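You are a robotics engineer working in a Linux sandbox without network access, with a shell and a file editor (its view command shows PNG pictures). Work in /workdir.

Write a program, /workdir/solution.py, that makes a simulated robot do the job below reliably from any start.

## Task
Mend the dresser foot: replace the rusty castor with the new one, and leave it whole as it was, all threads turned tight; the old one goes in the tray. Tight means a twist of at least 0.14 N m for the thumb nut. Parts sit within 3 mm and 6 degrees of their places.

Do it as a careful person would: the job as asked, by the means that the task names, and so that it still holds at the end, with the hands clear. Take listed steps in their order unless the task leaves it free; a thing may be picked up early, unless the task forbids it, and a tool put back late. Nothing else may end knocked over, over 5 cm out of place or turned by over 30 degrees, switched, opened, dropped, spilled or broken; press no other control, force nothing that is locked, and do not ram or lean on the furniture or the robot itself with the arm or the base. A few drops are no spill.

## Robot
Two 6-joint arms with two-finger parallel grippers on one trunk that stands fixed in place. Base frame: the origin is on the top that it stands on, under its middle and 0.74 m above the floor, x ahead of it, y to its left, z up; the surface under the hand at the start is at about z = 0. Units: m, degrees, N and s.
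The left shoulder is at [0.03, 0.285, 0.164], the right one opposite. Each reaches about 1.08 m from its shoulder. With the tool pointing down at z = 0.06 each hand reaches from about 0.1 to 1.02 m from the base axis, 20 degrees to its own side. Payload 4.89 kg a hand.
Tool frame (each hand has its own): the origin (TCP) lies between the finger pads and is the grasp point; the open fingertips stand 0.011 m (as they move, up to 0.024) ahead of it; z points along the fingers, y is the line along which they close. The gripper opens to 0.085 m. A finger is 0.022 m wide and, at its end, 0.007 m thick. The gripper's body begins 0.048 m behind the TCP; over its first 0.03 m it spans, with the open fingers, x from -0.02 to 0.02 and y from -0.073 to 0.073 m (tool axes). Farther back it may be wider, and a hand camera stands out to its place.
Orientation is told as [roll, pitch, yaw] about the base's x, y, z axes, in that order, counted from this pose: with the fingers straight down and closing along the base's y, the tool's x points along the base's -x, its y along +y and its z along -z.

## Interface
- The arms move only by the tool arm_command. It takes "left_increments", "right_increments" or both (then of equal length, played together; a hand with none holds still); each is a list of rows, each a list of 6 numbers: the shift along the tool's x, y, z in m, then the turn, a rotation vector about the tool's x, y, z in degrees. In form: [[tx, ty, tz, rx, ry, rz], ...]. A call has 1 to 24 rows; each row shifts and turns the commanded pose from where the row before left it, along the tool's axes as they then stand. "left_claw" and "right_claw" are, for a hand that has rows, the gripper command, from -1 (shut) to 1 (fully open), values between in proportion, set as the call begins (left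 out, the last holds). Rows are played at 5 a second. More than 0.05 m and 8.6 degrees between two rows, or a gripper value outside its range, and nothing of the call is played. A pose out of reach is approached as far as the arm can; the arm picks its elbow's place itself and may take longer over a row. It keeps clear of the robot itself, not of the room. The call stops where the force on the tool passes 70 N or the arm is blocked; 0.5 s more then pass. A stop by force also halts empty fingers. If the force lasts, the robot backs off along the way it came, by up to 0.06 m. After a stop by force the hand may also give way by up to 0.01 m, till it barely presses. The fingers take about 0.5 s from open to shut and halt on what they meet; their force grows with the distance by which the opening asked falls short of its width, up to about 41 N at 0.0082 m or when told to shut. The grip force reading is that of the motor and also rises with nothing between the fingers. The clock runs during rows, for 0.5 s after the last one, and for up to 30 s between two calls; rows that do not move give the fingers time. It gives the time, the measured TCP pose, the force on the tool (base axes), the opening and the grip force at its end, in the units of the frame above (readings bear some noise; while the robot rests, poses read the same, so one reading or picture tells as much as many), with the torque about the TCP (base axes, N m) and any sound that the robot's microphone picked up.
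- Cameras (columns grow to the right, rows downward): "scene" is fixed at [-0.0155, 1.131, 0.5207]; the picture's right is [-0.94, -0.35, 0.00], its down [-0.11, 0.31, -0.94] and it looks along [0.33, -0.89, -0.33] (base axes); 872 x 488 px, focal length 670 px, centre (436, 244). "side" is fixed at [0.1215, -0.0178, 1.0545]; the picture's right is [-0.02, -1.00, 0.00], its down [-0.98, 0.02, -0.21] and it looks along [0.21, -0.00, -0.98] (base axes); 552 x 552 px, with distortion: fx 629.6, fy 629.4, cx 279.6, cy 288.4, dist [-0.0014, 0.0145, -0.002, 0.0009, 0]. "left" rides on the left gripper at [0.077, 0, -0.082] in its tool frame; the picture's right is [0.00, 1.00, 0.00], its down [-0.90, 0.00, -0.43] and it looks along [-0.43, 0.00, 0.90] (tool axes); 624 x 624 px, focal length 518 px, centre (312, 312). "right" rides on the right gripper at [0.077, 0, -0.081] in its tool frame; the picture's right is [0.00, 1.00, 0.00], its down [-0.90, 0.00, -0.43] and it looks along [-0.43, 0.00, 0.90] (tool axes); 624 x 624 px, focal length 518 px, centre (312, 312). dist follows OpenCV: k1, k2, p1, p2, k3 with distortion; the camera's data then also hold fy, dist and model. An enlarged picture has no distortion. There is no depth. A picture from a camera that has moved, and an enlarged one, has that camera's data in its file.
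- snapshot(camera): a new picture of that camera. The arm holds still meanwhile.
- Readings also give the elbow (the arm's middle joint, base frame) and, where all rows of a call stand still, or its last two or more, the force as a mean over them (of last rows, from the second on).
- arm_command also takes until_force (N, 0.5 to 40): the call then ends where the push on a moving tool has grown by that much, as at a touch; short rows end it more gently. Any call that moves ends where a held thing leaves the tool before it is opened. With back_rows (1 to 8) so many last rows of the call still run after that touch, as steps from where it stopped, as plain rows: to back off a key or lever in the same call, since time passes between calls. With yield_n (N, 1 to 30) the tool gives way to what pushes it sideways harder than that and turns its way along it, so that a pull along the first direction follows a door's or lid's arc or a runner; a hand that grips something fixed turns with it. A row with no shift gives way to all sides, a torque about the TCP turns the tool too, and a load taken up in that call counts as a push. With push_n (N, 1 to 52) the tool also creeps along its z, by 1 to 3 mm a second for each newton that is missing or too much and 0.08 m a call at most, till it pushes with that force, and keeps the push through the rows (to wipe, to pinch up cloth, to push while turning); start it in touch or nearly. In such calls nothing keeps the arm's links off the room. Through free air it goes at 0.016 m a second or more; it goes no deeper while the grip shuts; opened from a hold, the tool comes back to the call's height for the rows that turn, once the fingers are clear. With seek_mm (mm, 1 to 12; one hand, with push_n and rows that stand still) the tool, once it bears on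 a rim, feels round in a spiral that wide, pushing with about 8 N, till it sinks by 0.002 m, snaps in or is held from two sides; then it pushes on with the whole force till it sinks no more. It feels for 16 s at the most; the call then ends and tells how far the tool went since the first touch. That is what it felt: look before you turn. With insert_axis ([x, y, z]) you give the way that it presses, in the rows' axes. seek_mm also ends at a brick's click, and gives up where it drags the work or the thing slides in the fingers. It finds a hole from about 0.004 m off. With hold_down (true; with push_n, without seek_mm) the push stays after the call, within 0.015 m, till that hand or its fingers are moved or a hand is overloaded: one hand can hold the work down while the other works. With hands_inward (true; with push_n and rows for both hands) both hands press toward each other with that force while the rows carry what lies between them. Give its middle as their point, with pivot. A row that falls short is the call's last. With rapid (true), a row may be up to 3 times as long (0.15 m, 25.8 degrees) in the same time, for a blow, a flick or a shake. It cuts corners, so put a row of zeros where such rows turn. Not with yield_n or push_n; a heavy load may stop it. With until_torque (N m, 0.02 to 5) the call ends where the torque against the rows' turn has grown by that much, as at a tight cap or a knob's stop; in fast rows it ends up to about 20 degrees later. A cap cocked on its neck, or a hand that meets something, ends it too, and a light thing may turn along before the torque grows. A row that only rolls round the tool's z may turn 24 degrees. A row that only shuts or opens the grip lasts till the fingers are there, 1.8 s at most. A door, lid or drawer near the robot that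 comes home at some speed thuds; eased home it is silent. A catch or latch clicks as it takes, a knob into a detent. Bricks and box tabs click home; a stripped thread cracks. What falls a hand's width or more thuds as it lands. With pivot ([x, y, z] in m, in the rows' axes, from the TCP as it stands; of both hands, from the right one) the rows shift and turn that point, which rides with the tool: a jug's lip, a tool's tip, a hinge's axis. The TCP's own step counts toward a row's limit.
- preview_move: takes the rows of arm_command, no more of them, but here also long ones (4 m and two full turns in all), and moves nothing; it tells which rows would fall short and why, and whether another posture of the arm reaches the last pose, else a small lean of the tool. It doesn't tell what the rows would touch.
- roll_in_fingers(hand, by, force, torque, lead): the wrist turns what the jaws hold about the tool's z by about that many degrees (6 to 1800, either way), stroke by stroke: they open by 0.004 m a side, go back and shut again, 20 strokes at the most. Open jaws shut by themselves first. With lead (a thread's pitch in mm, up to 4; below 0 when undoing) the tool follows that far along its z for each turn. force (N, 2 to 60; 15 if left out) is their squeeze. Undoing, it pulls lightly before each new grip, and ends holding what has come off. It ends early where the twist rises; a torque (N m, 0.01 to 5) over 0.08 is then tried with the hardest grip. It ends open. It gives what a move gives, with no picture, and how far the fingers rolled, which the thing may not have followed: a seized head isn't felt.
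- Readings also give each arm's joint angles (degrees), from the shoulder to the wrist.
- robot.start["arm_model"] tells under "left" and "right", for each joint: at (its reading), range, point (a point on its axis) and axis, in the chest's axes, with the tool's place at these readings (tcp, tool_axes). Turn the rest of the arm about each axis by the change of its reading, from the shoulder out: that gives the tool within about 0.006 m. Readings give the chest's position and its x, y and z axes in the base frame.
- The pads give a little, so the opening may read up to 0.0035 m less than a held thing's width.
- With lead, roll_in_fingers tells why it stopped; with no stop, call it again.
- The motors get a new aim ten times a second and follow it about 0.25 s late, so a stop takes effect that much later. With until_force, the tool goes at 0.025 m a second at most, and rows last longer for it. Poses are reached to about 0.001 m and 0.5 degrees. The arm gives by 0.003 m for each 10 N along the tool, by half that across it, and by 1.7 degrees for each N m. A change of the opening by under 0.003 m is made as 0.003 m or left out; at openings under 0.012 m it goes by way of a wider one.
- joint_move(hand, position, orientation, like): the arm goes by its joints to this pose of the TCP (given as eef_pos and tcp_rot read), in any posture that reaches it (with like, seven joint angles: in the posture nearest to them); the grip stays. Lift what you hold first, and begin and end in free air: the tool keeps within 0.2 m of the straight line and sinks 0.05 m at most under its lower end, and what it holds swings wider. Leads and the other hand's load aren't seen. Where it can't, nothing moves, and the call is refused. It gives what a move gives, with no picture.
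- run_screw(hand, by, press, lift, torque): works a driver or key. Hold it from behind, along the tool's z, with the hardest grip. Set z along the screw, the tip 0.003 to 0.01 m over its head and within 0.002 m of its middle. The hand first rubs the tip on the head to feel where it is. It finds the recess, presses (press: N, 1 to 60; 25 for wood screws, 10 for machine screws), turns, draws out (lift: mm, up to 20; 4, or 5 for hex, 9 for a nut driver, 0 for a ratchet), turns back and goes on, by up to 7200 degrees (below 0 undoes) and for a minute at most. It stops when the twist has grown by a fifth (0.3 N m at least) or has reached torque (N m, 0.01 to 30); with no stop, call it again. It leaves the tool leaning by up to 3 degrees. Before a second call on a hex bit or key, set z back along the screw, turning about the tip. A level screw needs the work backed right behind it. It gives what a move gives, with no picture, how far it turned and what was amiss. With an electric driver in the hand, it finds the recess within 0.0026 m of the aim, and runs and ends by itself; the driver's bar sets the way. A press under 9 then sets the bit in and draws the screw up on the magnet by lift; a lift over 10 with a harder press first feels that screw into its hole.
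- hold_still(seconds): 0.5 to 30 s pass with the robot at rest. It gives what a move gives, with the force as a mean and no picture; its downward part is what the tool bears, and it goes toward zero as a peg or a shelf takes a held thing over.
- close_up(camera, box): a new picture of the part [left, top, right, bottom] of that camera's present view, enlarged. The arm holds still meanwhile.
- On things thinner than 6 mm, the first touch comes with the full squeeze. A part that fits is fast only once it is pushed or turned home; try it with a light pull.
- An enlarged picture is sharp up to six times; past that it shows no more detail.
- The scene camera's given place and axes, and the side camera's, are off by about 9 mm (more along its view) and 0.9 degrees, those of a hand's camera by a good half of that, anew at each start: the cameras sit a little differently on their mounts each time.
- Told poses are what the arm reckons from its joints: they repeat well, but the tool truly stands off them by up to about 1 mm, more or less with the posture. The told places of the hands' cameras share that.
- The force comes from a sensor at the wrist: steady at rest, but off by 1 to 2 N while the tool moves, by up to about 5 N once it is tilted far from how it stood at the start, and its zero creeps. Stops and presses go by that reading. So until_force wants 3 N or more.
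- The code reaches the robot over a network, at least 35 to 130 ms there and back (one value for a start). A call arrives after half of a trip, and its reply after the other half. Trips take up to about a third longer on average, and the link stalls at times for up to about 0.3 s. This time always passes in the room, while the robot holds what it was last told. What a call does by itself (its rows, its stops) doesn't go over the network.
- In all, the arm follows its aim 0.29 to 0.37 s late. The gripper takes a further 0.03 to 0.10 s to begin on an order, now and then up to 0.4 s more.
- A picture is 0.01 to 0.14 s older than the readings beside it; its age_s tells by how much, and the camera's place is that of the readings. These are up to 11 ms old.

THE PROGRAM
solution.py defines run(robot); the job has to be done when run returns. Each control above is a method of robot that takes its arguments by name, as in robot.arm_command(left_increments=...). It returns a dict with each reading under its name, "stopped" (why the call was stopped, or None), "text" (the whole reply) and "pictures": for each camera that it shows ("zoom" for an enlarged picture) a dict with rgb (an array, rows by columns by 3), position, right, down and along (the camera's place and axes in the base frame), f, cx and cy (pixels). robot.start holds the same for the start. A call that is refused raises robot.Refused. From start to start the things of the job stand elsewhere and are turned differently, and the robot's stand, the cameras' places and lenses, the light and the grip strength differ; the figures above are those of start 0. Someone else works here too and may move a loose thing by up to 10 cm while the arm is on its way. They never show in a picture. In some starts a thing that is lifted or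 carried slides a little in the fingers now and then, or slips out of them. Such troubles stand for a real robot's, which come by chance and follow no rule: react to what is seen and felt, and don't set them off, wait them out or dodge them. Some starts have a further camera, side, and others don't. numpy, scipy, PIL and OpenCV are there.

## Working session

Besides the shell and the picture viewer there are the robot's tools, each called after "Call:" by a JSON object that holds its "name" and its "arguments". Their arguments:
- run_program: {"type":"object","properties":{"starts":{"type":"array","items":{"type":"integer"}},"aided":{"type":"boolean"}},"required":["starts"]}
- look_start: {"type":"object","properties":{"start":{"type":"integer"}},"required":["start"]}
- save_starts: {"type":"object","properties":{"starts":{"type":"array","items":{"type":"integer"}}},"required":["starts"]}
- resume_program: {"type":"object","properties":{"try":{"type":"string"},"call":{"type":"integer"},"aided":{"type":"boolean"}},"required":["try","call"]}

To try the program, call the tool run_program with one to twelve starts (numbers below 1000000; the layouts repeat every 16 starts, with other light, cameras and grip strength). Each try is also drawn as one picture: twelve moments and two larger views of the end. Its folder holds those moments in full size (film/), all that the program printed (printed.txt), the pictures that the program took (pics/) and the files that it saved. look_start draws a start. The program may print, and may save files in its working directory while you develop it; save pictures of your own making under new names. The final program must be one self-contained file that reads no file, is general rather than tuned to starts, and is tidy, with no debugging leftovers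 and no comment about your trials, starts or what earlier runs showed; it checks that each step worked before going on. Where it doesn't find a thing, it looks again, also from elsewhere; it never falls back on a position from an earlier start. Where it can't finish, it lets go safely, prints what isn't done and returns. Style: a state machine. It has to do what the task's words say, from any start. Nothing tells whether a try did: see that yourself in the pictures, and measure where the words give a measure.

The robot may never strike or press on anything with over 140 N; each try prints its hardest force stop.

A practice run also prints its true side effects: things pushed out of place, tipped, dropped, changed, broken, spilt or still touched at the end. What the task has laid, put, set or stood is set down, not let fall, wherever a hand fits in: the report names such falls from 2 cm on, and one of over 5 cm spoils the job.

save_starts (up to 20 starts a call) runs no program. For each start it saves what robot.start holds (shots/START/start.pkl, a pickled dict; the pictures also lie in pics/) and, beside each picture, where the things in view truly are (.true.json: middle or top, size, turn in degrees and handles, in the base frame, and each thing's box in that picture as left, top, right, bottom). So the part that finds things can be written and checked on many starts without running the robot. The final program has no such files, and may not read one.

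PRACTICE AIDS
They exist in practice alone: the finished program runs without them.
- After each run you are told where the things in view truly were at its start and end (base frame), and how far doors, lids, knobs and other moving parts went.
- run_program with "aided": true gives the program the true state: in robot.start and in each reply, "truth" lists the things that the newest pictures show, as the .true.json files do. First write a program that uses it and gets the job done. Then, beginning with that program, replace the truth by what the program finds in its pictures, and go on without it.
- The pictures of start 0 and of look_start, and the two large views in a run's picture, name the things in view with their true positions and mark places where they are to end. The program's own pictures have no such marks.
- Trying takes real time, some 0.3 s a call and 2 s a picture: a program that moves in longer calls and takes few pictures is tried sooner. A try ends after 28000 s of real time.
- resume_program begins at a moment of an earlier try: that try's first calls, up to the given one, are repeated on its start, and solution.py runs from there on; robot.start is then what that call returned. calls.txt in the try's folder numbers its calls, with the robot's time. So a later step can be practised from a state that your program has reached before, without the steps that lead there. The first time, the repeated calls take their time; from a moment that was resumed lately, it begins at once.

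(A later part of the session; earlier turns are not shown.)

```bash
cd /workdir && ls && wc -l src/* && cat dev/build.sh && cat dev/faults.py
```

```text
dev
pics
runs
shots
solution.py
src
start0
  119 src/a_shapes.py
  295 src/b_vision.py
  217 src/c_hand.py
  673 src/d_job.py
 1304 total
#!/bin/bash
# dev build: logger appended.  'final' strips the dev lines.
cd /workdir
if [ "$1" = final ]; then cat src/*.py | grep -v '# dev$' > solution.py; else cat src/*.py dev/logger.py > solution.py; fi
python3 -c "import ast;ast.parse(open('solution.py').read())" && python3 -m pyflakes solution.py 2>/dev/null; wc -l solution.py
if [ "$1" = faults ]; then echo "CASTOR_DROPS,NUT_DROPS,FAULT_SEED=$2,$3,$4" >> solution.py; cat dev/faults.py >> solution.py; fi

# ---- dev fault injection: drop the load somewhere on its way ----
import zlib
MOST_TROUBLES=60
_carry=Job.carry; _along=Hand.feel_along; _rng=[]; _count={}
def _drop(hand):
    log('INJECT',hand.place); hand.play([STILL]*2,hand.gap+6*MM); hand.play([STILL]*3,SHUT)
def _rand(hand):
    if not _rng: _rng.append(np.random.default_rng(zlib.crc32(str(hand.robot.start['left_eef_pos']).encode())+FAULT_SEED))
    return _rng[0].random()
def _fcarry(s,base,yaw=None,exactly=False):
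    c=s.load; k='old' if c is s.old else 'new'
    if apart(base,c.base)>0.07 and c.base[2]>CARRY_Z-0.01 and _count.get(k,0)<CASTOR_DROPS:
        _count[k]=_count.get(k,0)+1
        f=0.15+0.7*_rand(s.hand) if _count[k]>1 else (0.1+0.5*_rand(s.hand) if k=='old' else 0.35+0.6*_rand(s.hand))
        _carry(s,c.base+f*(base-c.base),None if yaw is None else s.hand.yaw+f*(yaw-s.hand.yaw)); _drop(s.hand)
    _carry(s,base,yaw,exactly)
def _falong(h,place,force):
    if force==3. and _count.get('nut',0)<NUT_DROPS and _rand(h)<0.6:
        _count['nut']=_count.get('nut',0)+1
        _along(h,h.aim+_rand(h)*(place-h.aim),force); _drop(h)
    return _along(h,place,force)
Job.carry=_fcarry; Hand.feel_along=_falong
```

```bash
cd /workdir && cat src/a_shapes.py src/b_vision.py
```

```text
"""Mend the dresser foot: swap its rusty castor for the new one.

The right arm folds out of the way and the left arm does the work, guided by
its own camera. Lengths are in metres and angles in degrees, in the base frame.
"""
import itertools
from dataclasses import dataclass

import cv2
import numpy as np
from scipy.fft import fft2, ifft2, next_fast_len
from scipy.optimize import least_squares
from scipy.spatial.transform import Rotation

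MM = 0.001
UP = np.array([0., 0., 1.])

# The parts.
NUT_R, NUT_H, BORE_R, PITCH = 0.012, 0.015, 0.0041, 0.00125
STUD_TIP_R, BOLT_R = 0.0031, 0.056
PLATE_T, CORNER_R, HOLE_R = 0.003, 0.014, 0.0042
WHEEL_R, WHEEL_W, TRAIL, AXLE_H = 0.022, 0.0175, 0.010, 0.041
WOOD_AHEAD, WOOD_BEHIND, WOOD_SIDE, RIM_W = 0.095, 0.065, 0.090, 0.018
TRAY_HALF = 0.092

# Heights above the table.
BOARD_Z, TRAY_FLOOR_Z, TRAY_RIM_Z = 0.009, 0.013, 0.037
WOOD_Z, STUD_Z, RIM_Z = 0.049, 0.062, 0.071
SEATED_Z = WOOD_Z + PLATE_T + NUT_H     # top of a nut that is home
STARTED_Z = 0.075                       # top of a nut at the start of its thread


# ---------------------------------------------------------------- geometry

def heading(angle):
    """Level unit vector(s) at this angle from the x axis."""
    angle = np.radians(angle)
    return np.stack([np.cos(angle), np.sin(angle), 0 * angle], -1)


def bearing(vector):
    return np.degrees(np.arctan2(vector[1], vector[0]))


def wrap(angle, period=360.):
    return (angle + period / 2) % period - period / 2


def turn(rotation_vector):
    return Rotation.from_rotvec(rotation_vector, degrees=True).as_matrix()


def turn_vector(matrix):
    return Rotation.from_matrix(matrix).as_rotvec(degrees=True)


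def tilt_of(axes):
    return np.degrees(np.arccos(min(axes[2, 2], 1.)))


def upright(axes):
    """The axes, turned the shortest way so that their z points up."""
    return turn(np.degrees(np.cross(axes[:, 2], UP)) / np.sinc(tilt_of(axes) / 180)) @ axes


def at_height(point, z):
    return np.array([point[0], point[1], z])


def apart(a, b):
    """Level distance between points."""
    return np.linalg.norm((np.asarray(a) - b)[..., :2], axis=-1)


def corners(centre, angle):
    """The three studs of the foot, or the three holes of a plate."""
    return centre + BOLT_R * heading(angle + np.array([0., 120., 240.]))


def fit_corners(points, angle):
    """The centre and the angle of the bolt triangle from some of its corners, given by number."""
    seen, model = np.array(list(points.values())), corners(0., angle)[list(points)]
    a, b = (p[:, 0] + 1j * p[:, 1] for p in (seen - seen.mean(0), model - model.mean(0)))
    angle += np.degrees(np.angle((a * b.conj()).sum()))
    return (seen - corners(0., angle)[list(points)]).mean(0), angle


def ring(radius, sense=1, centre=0.):
    """Points of a circular edge, and directions from the face across the edge."""
    rays = heading(np.arange(0, 360, 5.))
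    return centre + radius * rays, sense * rays


def rounded(vertices, radius):
    """The same for a polygon (counter-clockwise) grown by a radius."""
    points, normals = [], []
    for a, b, c in zip(vertices, np.roll(vertices, -1, 0), np.roll(vertices, -2, 0)):
        along = np.arange(0, 1, MM / np.linalg.norm(b - a))
        bend = np.arange(0, (bearing(c - b) - bearing(b - a)) % 360, np.degrees(MM / radius))
        points += [a + t * (b - a) for t in along] + [b] * len(bend)
        normals += [bearing(b - a) - 90 + t for t in [*0 * along, *bend]]
    normals = heading(np.array(normals))
    return np.array(points) + radius * normals, normals


# Outlines of flat faces: each is a list of edges about the face's own origin.
NUT = [ring(NUT_R), ring(BORE_R, -1)]
STUD = [ring(STUD_TIP_R)]
PLATE = [rounded(corners(0., 0.), CORNER_R)] + [ring(HOLE_R, -1, c) for c in corners(0., 0.)]
WOOD = [rounded(np.array([[WOOD_AHEAD, WOOD_SIDE, 0], [-WOOD_BEHIND, WOOD_SIDE, 0],
                          [-WOOD_BEHIND, -WOOD_SIDE, 0], [WOOD_AHEAD, -WOOD_SIDE, 0]]), 0.1 * MM)]


def wheel_points(base, fork):
    """Points on the tread of a castor; the x of the fork's axes is the way that it trails."""
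    spokes = heading(np.arange(0, 360, 10.))[:, [0, 2, 1]]
    rims = [[TRAIL, side * (WHEEL_W / 2 - 1.5 * MM + bevel), AXLE_H] + (WHEEL_R - bevel) * spokes
            for side in (-1, 1) for bevel in (0, 1.5 * MM)]
    return base + np.vstack(rims) @ fork.T

# ------------------------------------------------------------------ vision

class View:
    """A picture of the hand camera; mount corrects the camera's told pose."""

    def __init__(self, picture, mount, blinds=()):
        self.picture = picture
        told = np.column_stack([picture[name] for name in ('right', 'down', 'along')])
        self.axes = told @ turn(mount[3:])
        self.position = picture['position'] + told @ mount[:3]
        self.focal = picture['f']
        self.middle = np.array([picture['cx'], picture['cy']]) - 0.5
        self.clear = np.ones(picture['rgb'].shape[:2], np.uint8)
        self.blurred = {}
        for body in blinds:
            self.hide(body)

    def pixels(self, points):
        local = (points - self.position) @ self.axes
        flat = self.focal * local[..., :2] / np.maximum(local[..., 2:], MM)
        return (flat + self.middle).astype(np.float32)

    def on_level(self, pixel, z):
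        ray = self.axes @ np.append((pixel - self.middle) / self.focal, 1.)
        return self.position + ray * (z - self.position[2]) / ray[2]

    def pixel_size(self, point):
        return np.linalg.norm(point - self.position) / self.focal

    def hide(self, body):
        """Leave out of account what the hull of these points covers."""
        cv2.fillConvexPoly(self.clear, cv2.convexHull(self.pixels(body).astype(np.int32)), 0)

    def sees(self, grid):
        return cv2.remap(self.clear, self.pixels(grid), None, cv2.INTER_NEAREST) > 0

    def shades(self, blur=0.7):
        """The logarithm of the colours, in which edges look alike in any light."""
        blur = round(max(blur, 0.7), 1)
        if blur not in self.blurred:
            rgb = self.picture['rgb'].astype(np.float32)
            self.blurred[blur] = np.log(cv2.GaussianBlur(rgb, (0, 0), blur) + 8)
        return self.blurred[blur]

    def sample(self, image, grid):
        return cv2.remap(image, self.pixels(grid), None, cv2.INTER_LINEAR,
                         borderMode=cv2.BORDER_REPLICATE)


def edge_field(shades, faint):
    """Per pixel, the doubled direction of the gradient, weighted 0 to 1 by its strength."""
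    first, second = np.gradient(shades, axis=(0, 1))
    aa, bb, ab = (first * first).sum(-1), (second * second).sum(-1), (first * second).sum(-1)
    field = np.dstack([aa - bb, 2 * ab]) / (aa + bb + faint ** 2)[..., None]
    return field.astype(np.float32)


class Plan:
    """A square of a plane, level unless axes are given, as seen face on; made from a view."""

    def __init__(self, view, centre, half, step, axes=np.eye(3)):
        ticks = np.arange(-half, half + step / 2, step)
        x, y = np.meshgrid(ticks, ticks, indexing='ij')
        self.points = centre + np.stack([x, y, 0 * x], -1) @ axes.T
        self.step = step
        self.seen = view.sees(self.points)
        self.shades = view.sample(view.shades(0.6 * step / view.pixel_size(centre)), self.points)
        edges = edge_field(self.shades, 0.06) @ np.array([1, 1j], np.complex64) * self.seen
        self.spectrum = fft2(edges, [next_fast_len(len(ticks))] * 2)

    def match(self, outline, angle=0.):
        """For each place, how well the edges follow the outline laid there (up to 1)."""
        points, normals = (np.vstack(part) @ turn(angle * UP).T for part in zip(*outline))
        cells = np.round(points[:, :2] / self.step).astype(int)
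        kernel = np.zeros_like(self.spectrum)
        np.add.at(kernel, tuple(-cells.T), (normals @ [1, -1j, 0]) ** 2 / len(cells))
        return ifft2(self.spectrum * fft2(kernel)).real[:len(self.seen), :len(self.seen)]

    def best_match(self, outline, angles, allowed=True):
        """The score, place and angle at which an outline fits best."""
        found = []
        for angle in angles:
            score = self.match(outline, angle) * allowed
            cell = np.unravel_index(score.argmax(), score.shape)
            found.append((float(score[cell]), self.points[cell], float(angle)))
        return max(found, key=lambda match: match[0])

    def ring_mean(self, image, inner, outer):
        half = int(outer / self.step)
        radius = np.hypot(*np.mgrid[-half:half + 1, -half:half + 1]) * self.step
        kernel = ((radius >= inner) & (radius <= outer)).astype(np.float32)
        return cv2.filter2D(image, -1, kernel / kernel.sum())

    def peaks(self, score, least):
        """The places where a score has a peak, with the scores, best first."""
        size = 2 * int(8 * MM / self.step) + 1
        tops = (score >= cv2.dilate(score, np.ones((size, size)))) & (score > least)
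        return sorted(zip(self.points[tops], score[tops]), key=lambda peak: -peak[1])[:12]

    def nuts(self, least):
        red, green, blue = np.moveaxis(self.shades, -1, 0)
        brass = (green - blue) - 1.5 * (red - green)
        brighter = self.ring_mean(brass, 6 * MM, 10 * MM) - self.ring_mean(brass, 15 * MM, 20 * MM)
        score = 0.5 * self.match(NUT[:1]) + 0.3 * self.match(NUT[1:]) + np.clip(brighter, -0.1, 0.3)
        return self.peaks(score, least)

    def studs(self, least):
        steel = self.shades[..., 2] - self.shades[..., 0]
        bluer = self.ring_mean(steel, 0, 2.5 * MM) - self.ring_mean(steel, 5 * MM, 8 * MM)
        return self.peaks(0.7 * self.match(STUD) + np.clip(bluer, -0.1, 0.3), least)


def first_edges(view, points, normals, reach):
    """How far along each normal the first clear edge lies (NaN where there is none)."""
    ticks = np.arange(-reach - 1.5 * MM, reach, 0.1 * MM)
    grid = points[:, None] + ticks[:, None] * normals[:, None]
    slope = np.linalg.norm(np.gradient(view.sample(view.shades(), grid), axis=1), axis=-1)
    slope = cv2.GaussianBlur(slope, (7, 1), 1.2)
    near = ticks > -reach
    seen = view.sees(grid)[:, near].all(1)
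    grain = np.median(slope[seen][:, ~near]) if seen.any() else 0.
    slope = slope[:, near]
    least = np.maximum(0.35 * slope.max(1, keepdims=True), 3 * grain + 0.001)
    inner = slope[:, 1:-1]
    edge = (inner >= slope[:, :-2]) & (inner > slope[:, 2:]) & (inner > least)
    return np.where(edge.any(1) & seen, ticks[near][edge.argmax(1) + 1], np.nan), seen


def edge_misses(view, points, normals, centre, axes, reach):
    """How far (mm) the edges in a view lie from a flat outline, and how its pose changes that."""
    arms, across = points @ axes.T, normals @ axes.T
    offsets, seen = first_edges(view, centre + arms, across, reach * MM)
    rays = centre + arms - view.position
    levers = across - np.outer((across * rays).sum(1) / (rays @ axes[:, 2]), axes[:, 2])
    return offsets / MM, np.hstack([levers, np.cross(arms, levers)]), seen


def fit_outline(views, outline, centre, axes=np.eye(3), shift=(3, 3, 0), twist=(0, 0, 0), reach=1.5):
    """Refine the pose of a flat face from its edges in one or more views.

    shift (mm) and twist (degrees) tell how far the pose may be off along and about the base
    axes, and reach (mm) how far from the outline its edges are sought. Returns the centre, the
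    axes, and the share of the outline's visible part that lies on an edge.
    """
    points, normals = (np.vstack(part) for part in zip(*outline))
    parts = np.repeat(np.eye(len(outline)), [len(edge[0]) for edge in outline], 0)
    spread = np.r_[np.multiply(shift, MM), np.radians(twist), [0.5 * MM] * len(outline)]
    moved = np.zeros(len(spread))
    for span in (reach, reach, (reach + 1) / 2, 1.):
        offsets, levers, seen = map(np.concatenate, zip(
            *(edge_misses(view, points, normals, centre, axes, span) for view in views)))
        found = np.isfinite(offsets)
        if found.sum() < 20:
            return centre, axes, 0.
        rows = (np.hstack([levers, np.vstack([parts] * len(views))]) * spread)[found] / MM
        offsets, weights = offsets[found], np.ones(found.sum())
        for scale in (1., 0.6, 0.4, 0.3, 0.3, 0.3):
            weighted = rows.T * weights ** 2
            step = np.linalg.solve(weighted @ rows + 0.5 * np.eye(len(spread)),
                                   weighted @ offsets - 0.5 * moved)
            misses = offsets - rows @ step
            weights = 1 / (1 + (misses / scale) ** 2)
        moved[:6] += step[:6]
        centre = centre + (step * spread)[:3]
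        axes = turn(np.degrees((step * spread)[3:6])) @ axes
    return centre, axes, (abs(misses) < 0.45).sum() / max(seen.sum(), len(seen) / 2)


def find_nut(view, guess, within):
    """The top of an upright nut near the guess and at its height, or None."""
    for top, score in Plan(view, guess, within + 20 * MM, 0.6 * MM).nuts(0.45):
        if apart(top, guess) < within:
            top, _, quality = fit_outline([view], NUT, top)
            if score > 0.7 or quality > 0.55:
                return top
    return None


def find_stud(view, guess, within):
    """The tip of a stud near the guess, or None."""
    for tip, _ in Plan(view, guess, within + 10 * MM, 0.4 * MM).studs(0.3):
        if apart(tip, guess) < within:
            tip, _, quality = fit_outline([view], STUD, tip, reach=1.)
            if quality > 0.6:
                return tip
    return None


def find_plate(view, guess, axes, within, turns=(0.,), outline=PLATE):
    """The centre and the axes of a castor plate's top that lies about as guessed, or None."""
    plan = Plan(view, guess, within + 0.08, max(0.8 * MM, 2 * view.pixel_size(guess)), axes)
    score, centre, angle = plan.best_match(outline, turns, apart(plan.points, guess) < within)
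    centre, found, quality = fit_outline([view], outline, centre, axes @ turn(angle * UP), (3, 3, 3), (3, 3, 3))
    log('PLATE', round(score, 2), round(quality, 2), centre - guess, turn_vector(found @ axes.T))  # dev
    return (centre, found) if score > 0.55 or (score > 0.25 and quality > 0.48) else None


def find_loose_plate(views, guess, avoid):
    """The same for a plate that lies anywhere near, level or askew, from views of two sides."""
    tilts = [turn(tilt * heading(way)) for tilt in (0, 12, 24, 36)
             for way in np.linspace(0, 360, max(tilt // 2, 1), endpoint=False)]
    seeds = []
    for axes, z in itertools.product(tilts, np.arange(-0.04, 0.13, 0.028)):
        plan = Plan(views[0], at_height(guess, z), 0.24, 3 * MM, axes)
        heights = plan.points[..., 2]
        allowed = (heights > BOARD_Z + tilt_of(axes) * 0.5 * MM) & (heights < 0.09)
        if avoid is not None:
            allowed &= apart(plan.points, avoid) > 0.06
        if allowed.any():
            score, centre, angle = plan.best_match(PLATE, range(0, 120, 5), allowed)
            seeds.append((score, centre, axes @ turn(angle * UP)))
    poses = []
    for _, centre, axes in sorted(seeds, key=lambda seed: -seed[0])[:30]:
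        for some, reach in ((views[:1], 4.), (views, 5.), (views, 2.)):
            centre, axes, _ = fit_outline(some, PLATE, centre, axes, (8, 8, 12), (8, 8, 4), reach)
        scores = [Plan(view, centre, 0.075, 1.5 * MM, axes).match(PLATE)[50, 50] for view in views]
        poses.append((np.mean(scores), centre, axes))
    score, centre, axes = max(poses, key=lambda pose: pose[0])
    log('LOOSE', round(score, 2), centre, turn_vector(axes), round(tilt_of(axes), 1))  # dev
    return (centre, axes) if score > 0.4 else None


def find_wood(view, guess, angle):
    """The centre and the angle of the foot from the outline of its wood, or None."""
    plan = Plan(view, guess, 0.26, 1.5 * MM)
    score, centre, angle = plan.best_match(WOOD, angle + np.arange(-45, 46, 1.5))
    centre, axes, _ = fit_outline([view], WOOD, centre, turn(angle * UP), twist=(0, 0, 2), reach=2.)
    log('WOOD', round(score, 2), centre - guess, round(bearing(axes[:, 0]), 1))  # dev
    return (centre, bearing(axes[:, 0])) if score > 0.5 else None


def find_fork(view, base, axes):
    """The axes of the fork of a castor whose plate has this pose, from its wheel's outline."""
    blur = max(0.5 * MM / view.pixel_size(base + AXLE_H * UP), 1.)
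    field = edge_field(view.shades(blur), 0.08 / blur)

    def score(angle):
        hull = cv2.convexHull(view.pixels(wheel_points(base, axes @ turn(angle * UP))))[:, 0]
        hull = np.vstack([hull, hull[:1]])
        run = np.r_[0, np.cumsum(np.linalg.norm(np.diff(hull, axis=0), axis=1))]
        marks = np.linspace(0, run[-1], 120, endpoint=False)
        rim = np.column_stack([np.interp(marks, run, hull[:, k]) for k in (0, 1)])
        doubled = 2 * np.arctan2(*(np.roll(rim, -1, 0) - np.roll(rim, 1, 0)).T[::-1])
        edges = cv2.remap(field, rim[None].astype(np.float32), None, cv2.INTER_LINEAR)[0]
        return float(np.mean(edges[:, 0] * np.cos(doubled) - edges[:, 1] * np.sin(doubled)))

    angle = max(np.arange(-180, 180, 1.5), key=score)
    log('FORK', wrap(angle - 180), round(score(angle), 2))  # dev
    return axes @ turn(angle * UP)


def find_tray(view, guess):
    """The middle of the square that best covers what is red, and the share of it seen so."""
    plan = Plan(view, at_height(guess, TRAY_RIM_Z), 0.3, 3 * MM)
    red, green, blue = np.moveaxis(plan.shades, -1, 0)
    votes = np.where((red - green) - 1.5 * abs(green - blue) > 0.25, 1., -1.) * plan.seen
    offsets = (plan.points - at_height(guess, TRAY_RIM_Z))[55:-55, 55:-55]
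    scores = []
    for angle in range(0, 90, 5):
        square = abs(offsets @ turn(angle * UP)).max(-1) < TRAY_HALF
        scores.append(cv2.filter2D(votes, -1, square / square.sum(), borderType=cv2.BORDER_CONSTANT))
    score = np.max(scores, 0)
    return at_height(plan.points[score > score.max() - 0.01].mean(0), TRAY_FLOOR_Z), score.max()


def find_seated_nuts(view, guess):
    """The centre and the angle of the foot from the triangle of its three nuts, or None."""
    peaks = Plan(view, at_height(guess, SEATED_Z), 0.25, MM).nuts(0.5)
    for trio in itertools.combinations([top for top, _ in peaks], 3):
        tops = np.array(trio)
        if abs(apart(tops, np.roll(tops, 1, 0)) - BOLT_R * 3 ** 0.5).max() < 5 * MM:
            centre = tops.mean(0)
            wood = Plan(view, at_height(centre, WOOD_Z), 0.16, 1.5 * MM)
            near = apart(wood.points, centre) < 15 * MM
            spokes = [bearing(top - centre) for top in tops]
            return centre, wood.best_match(WOOD, spokes, near)[2]
    return None


def calibrate(sights, centre, angle):
    """The camera's mount and the foot's pose from sights of the three seated nuts.

    A sight is a picture, the number of a nut and its pixel. Also returns the largest miss.
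    """
    def misses(x):
        tops = corners(np.append(x[6:8], SEATED_Z), x[8])
        seen = [(View(picture, x[:6]).on_level(pixel, SEATED_Z) - tops[k])[:2] / (0.2 * MM)
                for picture, k, pixel in sights]
        return np.concatenate(seen + [x[:3] / (5 * MM), x[3:6] / 0.6])

    fit = least_squares(misses, np.r_[np.zeros(6), centre[:2], angle], loss='soft_l1',
                        x_scale=[MM] * 3 + [0.1] * 3 + [MM, MM, 0.1])
    return fit.x[:6], np.append(fit.x[6:8], WOOD_Z), fit.x[8], abs(fit.fun[:-6]).max() * 0.2 * MM
```

```bash
cd /workdir && cat src/c_hand.py; cat dev/logger.py
```

```text
# -------------------------------------------------------------------- hand

DOWN = np.diag([-1., 1., -1.])          # the tool's axes with the fingers straight down
STILL = [0.] * 6
FULLY_OPEN, SHUT, THINNEST = 0.085, 0.012, 0.018
CAMERA_AT, CAMERA_ALONG = np.array([0.077, 0., -0.082]), np.array([-0.432, 0., 0.902])
LOOK_LEAN = 25.6                        # at this lean the camera looks straight down
TRAVEL_Z = 0.155                        # from here up the fingers pass over all on the board
YAWS = np.arange(-186., 107., 2.)       # what the left wrist reaches all over the board

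# A finger and its linkage in mm: back from the tip, out from the pad, and half the width.
FINGER_HULL = np.array([[0, 7, 11], [6, 14, 11], [50, 32, 14.5], [97, 50, 15]]) * MM
FINGER_PIECES = np.array([[[0, 7, 11], [40, 7, 11]], [[6, 14, 7], [42, 14, 7]],
                          [[42, 28, 14], [100, 52, 20]]]) * MM


class Trouble(Exception):
    """A step did not work."""


def attitude(yaw, lean=0., tip=0.):
    """Tool axes that lean about the closing line and tip across it; the camera is opposite yaw."""
    return Rotation.from_euler('ZYX', [yaw, lean, tip], degrees=True).as_matrix() @ DOWN


def angles_of(axes, near):
    """The yaw, lean and tip of tool axes, the yaw being taken near the given one."""
    yaw, lean, tip = Rotation.from_matrix(axes @ DOWN).as_euler('ZYX', degrees=True)
    return np.array([near + wrap(yaw - near), lean, tip])


def tip_reach(gap):
    """How far the fingertips stand ahead of the tool point."""
    return np.sqrt(0.0575 ** 2 - (gap / 2 - 0.0057) ** 2) - 0.0329


def room(obstacles, place, axes, gap):
    """The least distance from the fingers and the camera to any of the obstacle points."""
    x, y, z = ((obstacles - place) @ axes).T
    back = tip_reach(gap) - z
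    out, half = (np.interp(back, FINGER_HULL[:, 0], FINGER_HULL[:, k]) for k in (1, 2))
    fingers = np.max([abs(y) - gap / 2 - out, abs(x) - half, -back], 0)
    camera = np.max([abs(x - 0.06) - 0.045, abs(y) - 0.03, z + 0.06], 0)
    return min(fingers.min(), camera.min())


class Hand:
    """One arm. It keeps track of the commanded pose, since all rows are relative to that."""

    def __init__(self, robot, side, reading):
        self.robot, self.side, self.reading = robot, side, reading
        self.aim, self.aim_axes = self.place, self.axes
        self.angles = angles_of(self.axes, 0.)
        self.mount = np.zeros(6)
        self.squeezing = False

    def read(self, name):
        return self.reading[f'{self.side}_{name}']

    @property
    def place(self):
        return np.array(self.read('eef_pos'))

    @property
    def axes(self):
        return attitude(*self.read('tcp_rot')[::-1])

    @property
    def yaw(self):
        return self.angles[0]

    @property
    def gap(self):
        return self.read('finger_gap')

    @property
    def holding(self):
        return self.squeezing and self.gap > THINNEST

    @property
    def upthrust(self):
        """The upward force on the tool; a load or a pull makes it less."""
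        return self.reading.get(f'{self.side}_mean force', self.read('ft_force'))[2]

    @property
    def twist(self):
        """The torque against a clockwise turn."""
        return self.read('torque')[2]

    def increments(self, rows):
        return {f'{self.side}_increments': np.array(rows, float).tolist()}

    def play(self, rows, gap=None, trust=0., **options):
        """Play rows and tell whether a force or torque given in the options ended them."""
        claw = {}
        if gap is not None:
            claw[f'{self.side}_claw'], self.squeezing = 2 * gap / FULLY_OPEN - 1, gap == SHUT
        stopped = None
        while rows and not stopped:
            batch, rows = rows[:24], rows[24:]
            self.reading = self.robot.arm_command(**self.increments(batch), **claw, **options)
            stopped = self.reading['stopped']
            self.track(batch, 1. if stopped else 0. if rows else trust)
        if self.squeezing and not self.holding:
            raise Trouble('there is nothing between the fingers')
        if stopped and 'asked' not in stopped:
            raise Trouble(stopped)
        return bool(stopped)

    def track(self, rows, trust):
        """Follow the commanded pose; trust (0 to 1) is how far the measured one corrects it."""
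        for row in rows:
            self.aim = self.aim + self.aim_axes @ row[:3]
            self.aim_axes = self.aim_axes @ turn(row[3:])
        if np.linalg.norm(self.place - self.aim) > 6 * MM:
            trust = 1.
        self.aim = self.aim + trust * (self.place - self.aim)
        self.aim_axes = self.aim_axes @ turn(trust * turn_vector(self.aim_axes.T @ self.axes))
        joints = self.read('joint angles')
        rough = (joints[-1] - joints[0]) * (1 if self.side == 'left' else -1)
        self.angles = angles_of(self.aim_axes, rough)
        self.angles[1:] = self.angles[1:].round()

    def rows_through(self, stops, step=0.045, swing=7.5):
        """The rows that lead in straight lines through stops, each a place and angles."""
        rows, axes = [], self.aim_axes
        for (a, angles_a), (b, angles_b) in itertools.pairwise([(self.aim, self.angles), *stops]):
            change = np.subtract(angles_b, angles_a)
            count = int(max(np.linalg.norm(b - a) / step, abs(change).sum() / swing)) + 1
            for done in np.arange(1, count + 1) / count:
                following = attitude(*(angles_a + done * change))
                rows.append([*((b - a) @ axes / count), *turn_vector(axes.T @ following)])
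                axes = following
        return rows

    def reaches(self, stops):
        preview = self.robot.preview_move(**self.increments(self.rows_through(stops, 0.1, 60.)))
        return 'fall short' not in preview['text']

    def move(self, place, angles=None, gap=None, step=0.045, trust=0.4):
        stop = np.asarray(place), self.angles if angles is None else angles
        self.play(self.rows_through([stop], step), gap, trust)
        if np.linalg.norm(self.place - place) > 6 * MM:
            raise Trouble('a place is out of reach')

    def settle(self, place, angles):
        """Move, and make up for what the joints fall short by."""
        for _ in range(3):
            self.move(place, angles, step=0.02, trust=0.8)
            if apart(self.place, place) < 0.4 * MM:
                break

    def rise(self, z):
        if self.aim[2] < z - MM:
            self.move(at_height(self.aim, z))

    def shift_rows(self, height, step):
        """Rows that go straight up by this height."""
        count = int(abs(height) / step) + 1
        return [[*(height / count * UP @ self.aim_axes), 0., 0., 0.]] * count

    def feel_to(self, z, force=5.):
        """Go straight up or down to this height, where nothing should be in the way."""
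        height = z - self.aim[2]
        if abs(height) > MM and self.play(self.shift_rows(height, 5 * MM), until_force=force):
            raise Trouble('something is in the way')

    def feel_along(self, place, force):
        """Go slowly to a place, and tell whether the way was free."""
        return not self.play(self.rows_through([(place, self.angles)], 5 * MM), trust=0.4, until_force=force)

    def touch_down(self, z, beyond, above):
        """Sink to a touch that is due at height z, give or take what is allowed."""
        for _ in range(2):
            slow = min(self.aim[2] - z, 5 * MM)
            rows = self.shift_rows(z + slow - self.aim[2], 5 * MM)
            if not self.play(rows + self.shift_rows(-slow - beyond, 1.5 * MM), until_force=4.):
                raise Trouble('there is nothing underneath')
            log('TOUCH', round((self.place[2] - z) * 1e3, 1))  # dev
            if self.place[2] < z + 4 * MM:
                break
        if self.place[2] > z + above:
            raise Trouble('the load does not come all the way down')

    def grip(self, gap):
        self.play([STILL] * 3, gap)

    def roll_rows(self, angle, pitch=0., most=23.9):
        """Rows that roll counter-clockwise by angle and follow a thread of this pitch."""
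        count = int(abs(angle) / most) + 1
        return [[0., 0., -pitch * angle / 360 / count, 0., 0., -angle / count]] * count

    def see(self):
        """A view with the fingers left out of account."""
        picture = self.robot.snapshot(camera=self.side)['pictures'][self.side]
        fingers = [np.array([[x * half, side * (self.gap / 2 + y * out), tip_reach(self.gap) - back]
                             for back, out, half in piece for x in (-1, 1) for y in (0, 1)])
                   for piece in FINGER_PIECES for side in (-1, 1)]
        return View(picture, self.mount, [self.place + body @ self.axes.T for body in fingers])

    def look(self, target, distance, yaw, lean):
        """A view of the target from this far off, or None if the arm does not get there."""
        self.rise(TRAVEL_Z)
        angles = yaw, lean, 0.
        place = target - attitude(*angles) @ (CAMERA_AT + distance * CAMERA_ALONG)
        if not self.reaches([(place, angles)]):
            return None
        self.move(place, angles, FULLY_OPEN)
        return self.see()

    def views(self, target, distance):
        """Views of the target: from straight above, then from farther off and other sides."""
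        for farther, yaw in ((0., 0.), (0., 45.), (0.12, 0.), (0.06, -45.), (0.12, 80.)):
            view = self.look(target, distance + farther, yaw, LOOK_LEAN)
            if view is not None:
                yield view

# ---- dev logger ----
_LOG=open('log.txt','w',buffering=1)
def log(*a):
    with np.printoptions(precision=4,suppress=True,linewidth=250): print(*a,file=_LOG)
class _Proxy:
    def __init__(s,r): s._r=r; s.start=r.start; s.Refused=r.Refused; s.n=0; s.last={}
    def __getattr__(s,name):
        def f(**k):
            s.n+=1
            d=getattr(s._r,name)(**k)
            txt=' | '.join(l for l in d['text'].split('\n') if not l.startswith(('left_','right_','chest','time','right joints','left joints')))
            txt=txt.replace('the force on the tool changed by as much as was asked; the commanded pose now lies on the row\'s line, as far along as the tool got','FORCE')[:260]
            if 'right_eef_pos' in d:
                side='left' if 'left_increments' in k else 'right' if 'right_increments' in k else s.last.get('side','left'); s.last['side']=side
                rows=k.get(side+'_increments',[]); a={x:(round(y,3) if isinstance(y,float) else y) for x,y in k.items() if 'increments' not in x}
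                log(f"#{s.n} t{d['time']}",side[0].upper()+f'{len(rows)}r',a or '',d[side+'_eef_pos'],d[side+'_tcp_rot'],'F',d.get(side+'_mean force',d[side+'_ft_force']),'T',d[side+'_torque'],'g',d[side+'_finger_gap'],d[side+'_gripper_force'],txt)
            else:
                log(f'#{s.n}',name,txt if name=='preview_move' else '')
                if d.get('truth') and name!='preview_move':
                    log('   TRUTH',[(t['name'].replace('castor ','').replace('thumb ',''),t['centre'],t.get('yaw',t.get('now')),t.get('tilt','')) for t in d['truth'] if 'centre' in t and t['name'] in ('thumb nut','new castor','rusty castor','dresser foot','new castor fork','rusty castor fork','tray')])
            return d
        return f
_run=run
def run(robot): _run(_Proxy(robot))
```

```bash
cd /workdir && sed -n 1,340p src/d_job.py
```

```text
# ------------------------------------------------------------------ things

STUDS = corners(0., 0.)
RESTS = np.array([[0.068, -0.050, 0.], [0.030, 0.058, 0.], [0.020, -0.063, 0.]])


@dataclass
class Foot:
    """Its own frame lies on the table under the castor, with x towards the first stud."""
    centre: np.ndarray
    angle: float

    def place(self, spots):
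        return at_height(self.centre, 0.) + spots @ turn(self.angle * UP).T

    def spot(self, places):
        return (places - at_height(self.centre, 0.)) @ turn(self.angle * UP)

    def covers(self, place):
        ahead, left, _ = self.spot(place)
        return -WOOD_BEHIND < ahead < WOOD_AHEAD and abs(left) < WOOD_SIDE

    def edges(self):
        """Points on the edges of the wood and of the rim along its far and left sides."""
        wood = WOOD[0][0][::3]
        rim = wood[(wood[:, 0] > WOOD_AHEAD) | (wood[:, 1] > WOOD_SIDE)] + RIM_Z * UP
        return self.place(np.vstack([wood + WOOD_Z * UP, rim, rim + [RIM_W, RIM_W, 0.]]))


@dataclass(eq=False)
class Nut:
    """stage is 'to undo', 'stray', 'laid', 'started' or 'tight'; spot is its top, on the foot."""
    stud: int
    spot: np.ndarray
    stage: str = 'to undo'

    @property
    def at_stud(self):
        return apart(self.spot, STUDS[self.stud]) < 6 * MM


@dataclass(eq=False)
class Castor:
    """stage is 'mounted', 'loose' or 'in tray'; base is the middle of the plate's underside."""
    stage: str
    base: np.ndarray = None
    axes: np.ndarray = None             # of the plate
    fork: np.ndarray = None             # the axes of the fork, which swivels on the plate
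    berth: np.ndarray = None            # where it may be set down if its way is barred

    @property
    def top(self):
        return self.base + PLATE_T * self.axes[:, 2]

    @property
    def angle(self):
        return bearing(upright(self.axes)[:, 0])

    @property
    def trail(self):
        return bearing(upright(self.fork)[:, 0])

    def hide_in(self, view):
        view.hide(wheel_points(self.base, self.fork))
        view.hide(self.top + 1.03 * PLATE[0][0] @ self.axes.T)
        return view

    def grasp(self, yaw, lean):
        """The tool's place and axes for holding it by the cheeks of its fork."""
        axes = self.fork @ attitude(yaw - self.trail, lean)
        return self.base + self.fork @ [6 * MM, 0., AXLE_H + 2 * MM] - 5 * MM * axes[:, 2], axes


# --------------------------------------------------------------------- job

WORK_AREA = np.array([0.35, 0., BOARD_Z])
BESIDE = np.array([-0.06, 0.24, 0.])    # from the foot to where the search for the tray begins
CARRY_Z = 0.084                         # a carried plate passes over the foot at this height
NUT_CARRY_Z = 0.086                     # so does the top of a carried nut
NUT_HOLD = 0.014                        # from a held nut's top up to the tool point
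HOVER = 0.026                           # from there up to where the hand looks at the nut
STROKE_GAP, NUT_GAP, CASTOR_GAP = 0.032, 0.036, 0.050
TIGHT = 0.23                            # N m, well over the 0.14 that is asked for
MOST_TURNS, MOST_TROUBLES = 10, 14


class Job:
    """The state machine. A state does one step, checks it and returns the next state."""

    def __init__(self, robot):
        self.robot, self.hand = robot, Hand(robot, 'left', robot.start)
        self.foot = self.tray = None
        self.nuts = [Nut(k, at_height(STUDS[k], SEATED_Z)) for k in (1, 0, 2)]
        self.old, self.new = Castor('mounted'), Castor('loose')
        self.nut = None                 # the nut being worked on
        self.load = None                # the loose thing in the fingers
        self.end_yaw = 0.               # the hand's yaw at the end of a castor's way
        self.roomy = False

    def run(self):
        state, troubles = self.choose, 0
        while state is not None:
            log('STATE', state.__name__)  # dev
            try:
                state = state()
            except (Trouble, self.robot.Refused) as trouble:
                print(f'Trouble in {state.__name__}: {trouble}.')
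                log('TROUBLE', state.__name__, trouble)  # dev
                troubles += 1
                if state == self.give_up:
                    break
                elif troubles > MOST_TROUBLES:
                    state = self.give_up
                elif state in (self.recover, self.lay_nut, self.set_castor_down):
                    state = self.let_go
                else:
                    state = self.recover

    # ---- states that steer

    def choose(self):
        if not self.roomy:
            return self.make_room
        if self.foot is None:
            return self.survey
        self.locate_foot()
        if self.select('stray'):
            return self.fetch_stray_nut
        if self.select('to undo'):
            return self.undo_nut
        if self.old.stage != 'in tray':
            return self.take_old_castor
        if self.new.stage != 'mounted':
            return self.take_new_castor
        if self.select('started'):
            return self.do_up_nut
        if self.select('laid'):
            return self.take_nut
        return self.inspect

    def recover(self):
        """Put what is still in the fingers in a safe place."""
        if self.load is None or not self.hand.holding:
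            return self.let_go
        return self.lay_nut if self.load is self.nut else self.set_castor_down

    def let_go(self):
        """Open the fingers, setting down on the spot what they hold, and get clear."""
        hand, load = self.hand, self.load
        if load in self.nuts:
            load.stage, load.spot = 'stray', self.foot.spot(hand.place)
        elif load is not None:
            load.stage, load.base = 'loose', at_height(hand.place, BOARD_Z)
        self.load = None
        if load is not None and hand.holding:
            hand.play(hand.shift_rows(-hand.place[2], 3 * MM), until_force=4.)
        if hand.squeezing:
            hand.grip(np.clip(hand.gap + 12 * MM, NUT_GAP, FULLY_OPEN))
        hand.rise(TRAVEL_Z)
        return self.choose

    def give_up(self):
        undone = [f'a nut is {nut.stage}' for nut in self.nuts if nut.stage != 'tight']
        undone += ['the new castor is not on the foot'] * (self.new.stage != 'mounted')
        undone += ['the old castor is not in the tray'] * (self.old.stage != 'in tray')
        print(f"Not done: {'; '.join(undone) or 'the last check'}.")
        self.let_go()

    # ---- states that prepare and conclude

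    def make_room(self):
        """Fold the right arm up, so that the left one reaches the whole board."""
        self.hand.rise(0.36)
        self.hand.move([0.45, 0.25, 0.36])
        right = Hand(self.robot, 'right', self.hand.reading)
        right.rise(0.40)
        for place in ([0.48, -0.22, 0.58], [0.35, -0.08, 0.62], [0.12, -0.05, 0.66]):
            right.move(place)
        self.roomy = True
        return self.survey

    def survey(self):
        """Find the foot, and the camera's true mount from seeing its nuts from all sides."""
        hand = self.hand
        centre, angle = self.seek('the foot', find_seated_nuts, [WORK_AREA], 0.42)
        sights = []
        for look in ((0.28, 0, LOOK_LEAN), (0.21, 90, 0), (0.19, 10, 0), (0.21, -70, 0), (0.19, -150, 0)):
            view = hand.look(centre, *look)
            for k, guess in enumerate(corners(centre, angle) if view else []):
                top = find_nut(view, guess, 22 * MM)
                if top is not None:
                    sights.append((view.picture, k, view.pixels(top)))
        if len(sights) < 9:
            raise Trouble('the nuts are not seen from enough sides')
        mount, centre, angle, miss = calibrate(sights, centre, angle)
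        log('SURVEY', mount, centre, round(angle, 1), round(miss * 1e3, 2), len(sights))  # dev
        if miss > 1.5 * MM:
            raise Trouble('the views of the nuts do not agree')
        hand.mount, self.foot = mount, Foot(centre, angle)
        return self.choose

    def inspect(self):
        """See that all is as it should be, and leave the hand high above it."""
        def nuts_home(view, _):
            tops = [find_nut(view, self.foot.place(nut.spot), 3 * MM) for nut in self.nuts]
            return tops if all(top is not None for top in tops) else None

        self.seek('the three nuts', nuts_home, [self.foot.centre], 0.28)
        self.check_tray()
        self.hand.rise(0.30)
        print('Done: the new castor is on, its nuts are tight and the old one is in the tray.')

    # ---- states for the nuts

    def undo_nut(self):
        nut = self.nut
        first, last = self.free_sector()
        self.reach_for_nut(first)
        for _ in range(int(MOST_TURNS * 360 / (last - first))):
            if nut.spot[2] < STARTED_Z - 1.5 * MM:
                self.stroke(last)
            else:
                self.stroke(last, 12., until_torque=0.15)
            if nut.spot[2] > STARTED_Z - MM and self.comes_away():
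                self.load = nut
                return self.lay_nut
            self.swing_back(first)
        raise Trouble('the nut does not come off')

    def lay_nut(self):
        """Set the held nut down at its rest on the foot's bare wood."""
        hand, nut, rest = self.hand, self.nut, self.rest()
        if nut.at_stud:
            self.roll_nut(self.carrying_yaw(rest, np.arange(*self.free_sector(), 2.)))
        self.carry_nut(rest)
        hand.touch_down(rest[2] + NUT_HOLD, 12 * MM, 10 * MM)
        hand.grip(NUT_GAP)
        self.load, nut.stage, nut.spot = None, 'laid', self.foot.spot(rest)
        self.look_at_nut()
        return self.choose

    def fetch_stray_nut(self):
        nut = self.nut
        top = self.seek('a nut', self.stray_nut, [self.foot.place(nut.spot), WORK_AREA], 0.28)
        nut.spot = self.foot.spot(top)
        if nut.at_stud:
            nut.stage = 'to undo'
            return self.undo_nut
        self.pick_up_nut(self.rest(), YAWS)
        return self.lay_nut

    def take_nut(self):
        """Bring a nut onto the tip of its stud."""
        hand = self.hand
        goal = self.foot.place(at_height(STUDS[self.nut.stud], STARTED_Z))
        first, last = self.free_sector()
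        self.pick_up_nut(goal, np.arange(first, last, 2.))
        self.carry_nut(goal)
        self.roll_nut(last)
        view, due = hand.see(), hand.place + NUT_HOLD * hand.axes[:, 2]
        top = find_nut(view, due, 3 * MM)
        log('NUT HELD', None if top is None else (top - due) * 1e3)  # dev
        if top is None:
            raise Trouble('the nut has slid in the fingers')
        hand.settle(hand.place + at_height(goal - top, 0.), (last, 0., 0.))
        hand.touch_down(STARTED_Z + NUT_HOLD, 5 * MM, 4 * MM)
        return self.start_nut

    def start_nut(self):
        """Turn the nut under a light push; its thread should then hold it against a pull."""
        hand, nut = self.hand, self.nut
        nut.spot = at_height(STUDS[nut.stud], STARTED_Z)
        self.stroke(self.free_sector()[0], 12., push_n=7., until_torque=0.15)
        if self.comes_away():
            raise Trouble('the thread does not take the nut')
        hand.grip(NUT_GAP)
        self.load, nut.stage = None, 'started'
        return self.do_up_nut

    def do_up_nut(self):
        first, last = self.free_sector()
        self.reach_for_nut(last)
        for _ in range(int(MOST_TURNS * 360 / (last - first))):
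            near = self.nut.spot[2] < SEATED_Z + 1.5 * MM
            if self.stroke(first, 8. if near else 23.9, until_torque=0.1):
                return self.tighten_nut
            self.swing_back(last)
        self.nut.stage = 'to undo'
        raise Trouble('the nut does not come home')

    def tighten_nut(self):
        """Turn on in small steps until the twist is high, then see that the nut is down."""
        hand, nut = self.hand, self.nut
        first, last = self.free_sector()
        for _ in range(3):
            self.swing_back(last)
            idle = hand.twist
            hand.grip(SHUT)
            while hand.yaw > first + 2 and hand.twist - idle < TIGHT:
                hand.play(hand.roll_rows(-2.9, PITCH, 1.5) + [STILL])
            if hand.twist - idle >= TIGHT:
                break
        else:
            raise Trouble('the nut does not get tight')
        log('TWIST', round(hand.twist - idle, 2))  # dev
        hand.grip(NUT_GAP)
        top, _, quality = fit_outline([hand.see()], NUT, at_height(hand.place, SEATED_Z + MM),
                                      shift=(0, 0, 3), reach=3.)
        log('HOME', round((top[2] - SEATED_Z) * 1e3, 1), round(quality, 2), round((nut.spot[2] - SEATED_Z) * 1e3, 1))  # dev
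        if nut.spot[2] > SEATED_Z + 2 * MM or (quality > 0.5 and top[2] > SEATED_Z + 2.5 * MM):
            nut.stage = 'to undo'
            raise Trouble('the nut binds before it is down')
        nut.stage, nut.spot[2] = 'tight', SEATED_Z
        return self.choose

    # ---- states for the castors

    def take_old_castor(self):
        if self.old.stage == 'loose' and self.lies_in_tray():
            return self.choose
        self.locate_tray()
        self.take_castor(self.old, self.tray, (0., -30., -60., 30., 60.))
        return self.put_in_tray

    def put_in_tray(self):
        hand, castor = self.hand, self.old
        self.carry(at_height(castor.base, CARRY_Z))
        castor.berth = self.tray
        for _ in range(4):
            self.carry(at_height(self.tray, CARRY_Z), self.end_yaw)
            tray, share = find_tray(self.look_at_load(), self.tray)
            log('TRAY NOW', tray - self.tray, round(share, 2))  # dev
            if share < 0.03:
                break
            moved, self.tray = apart(tray, self.tray), tray
            if moved < 10 * MM:
                self.carry(at_height(castor.base, TRAY_RIM_Z + 8 * MM))
                self.set_down(TRAY_FLOOR_Z)
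                return self.check_tray
```

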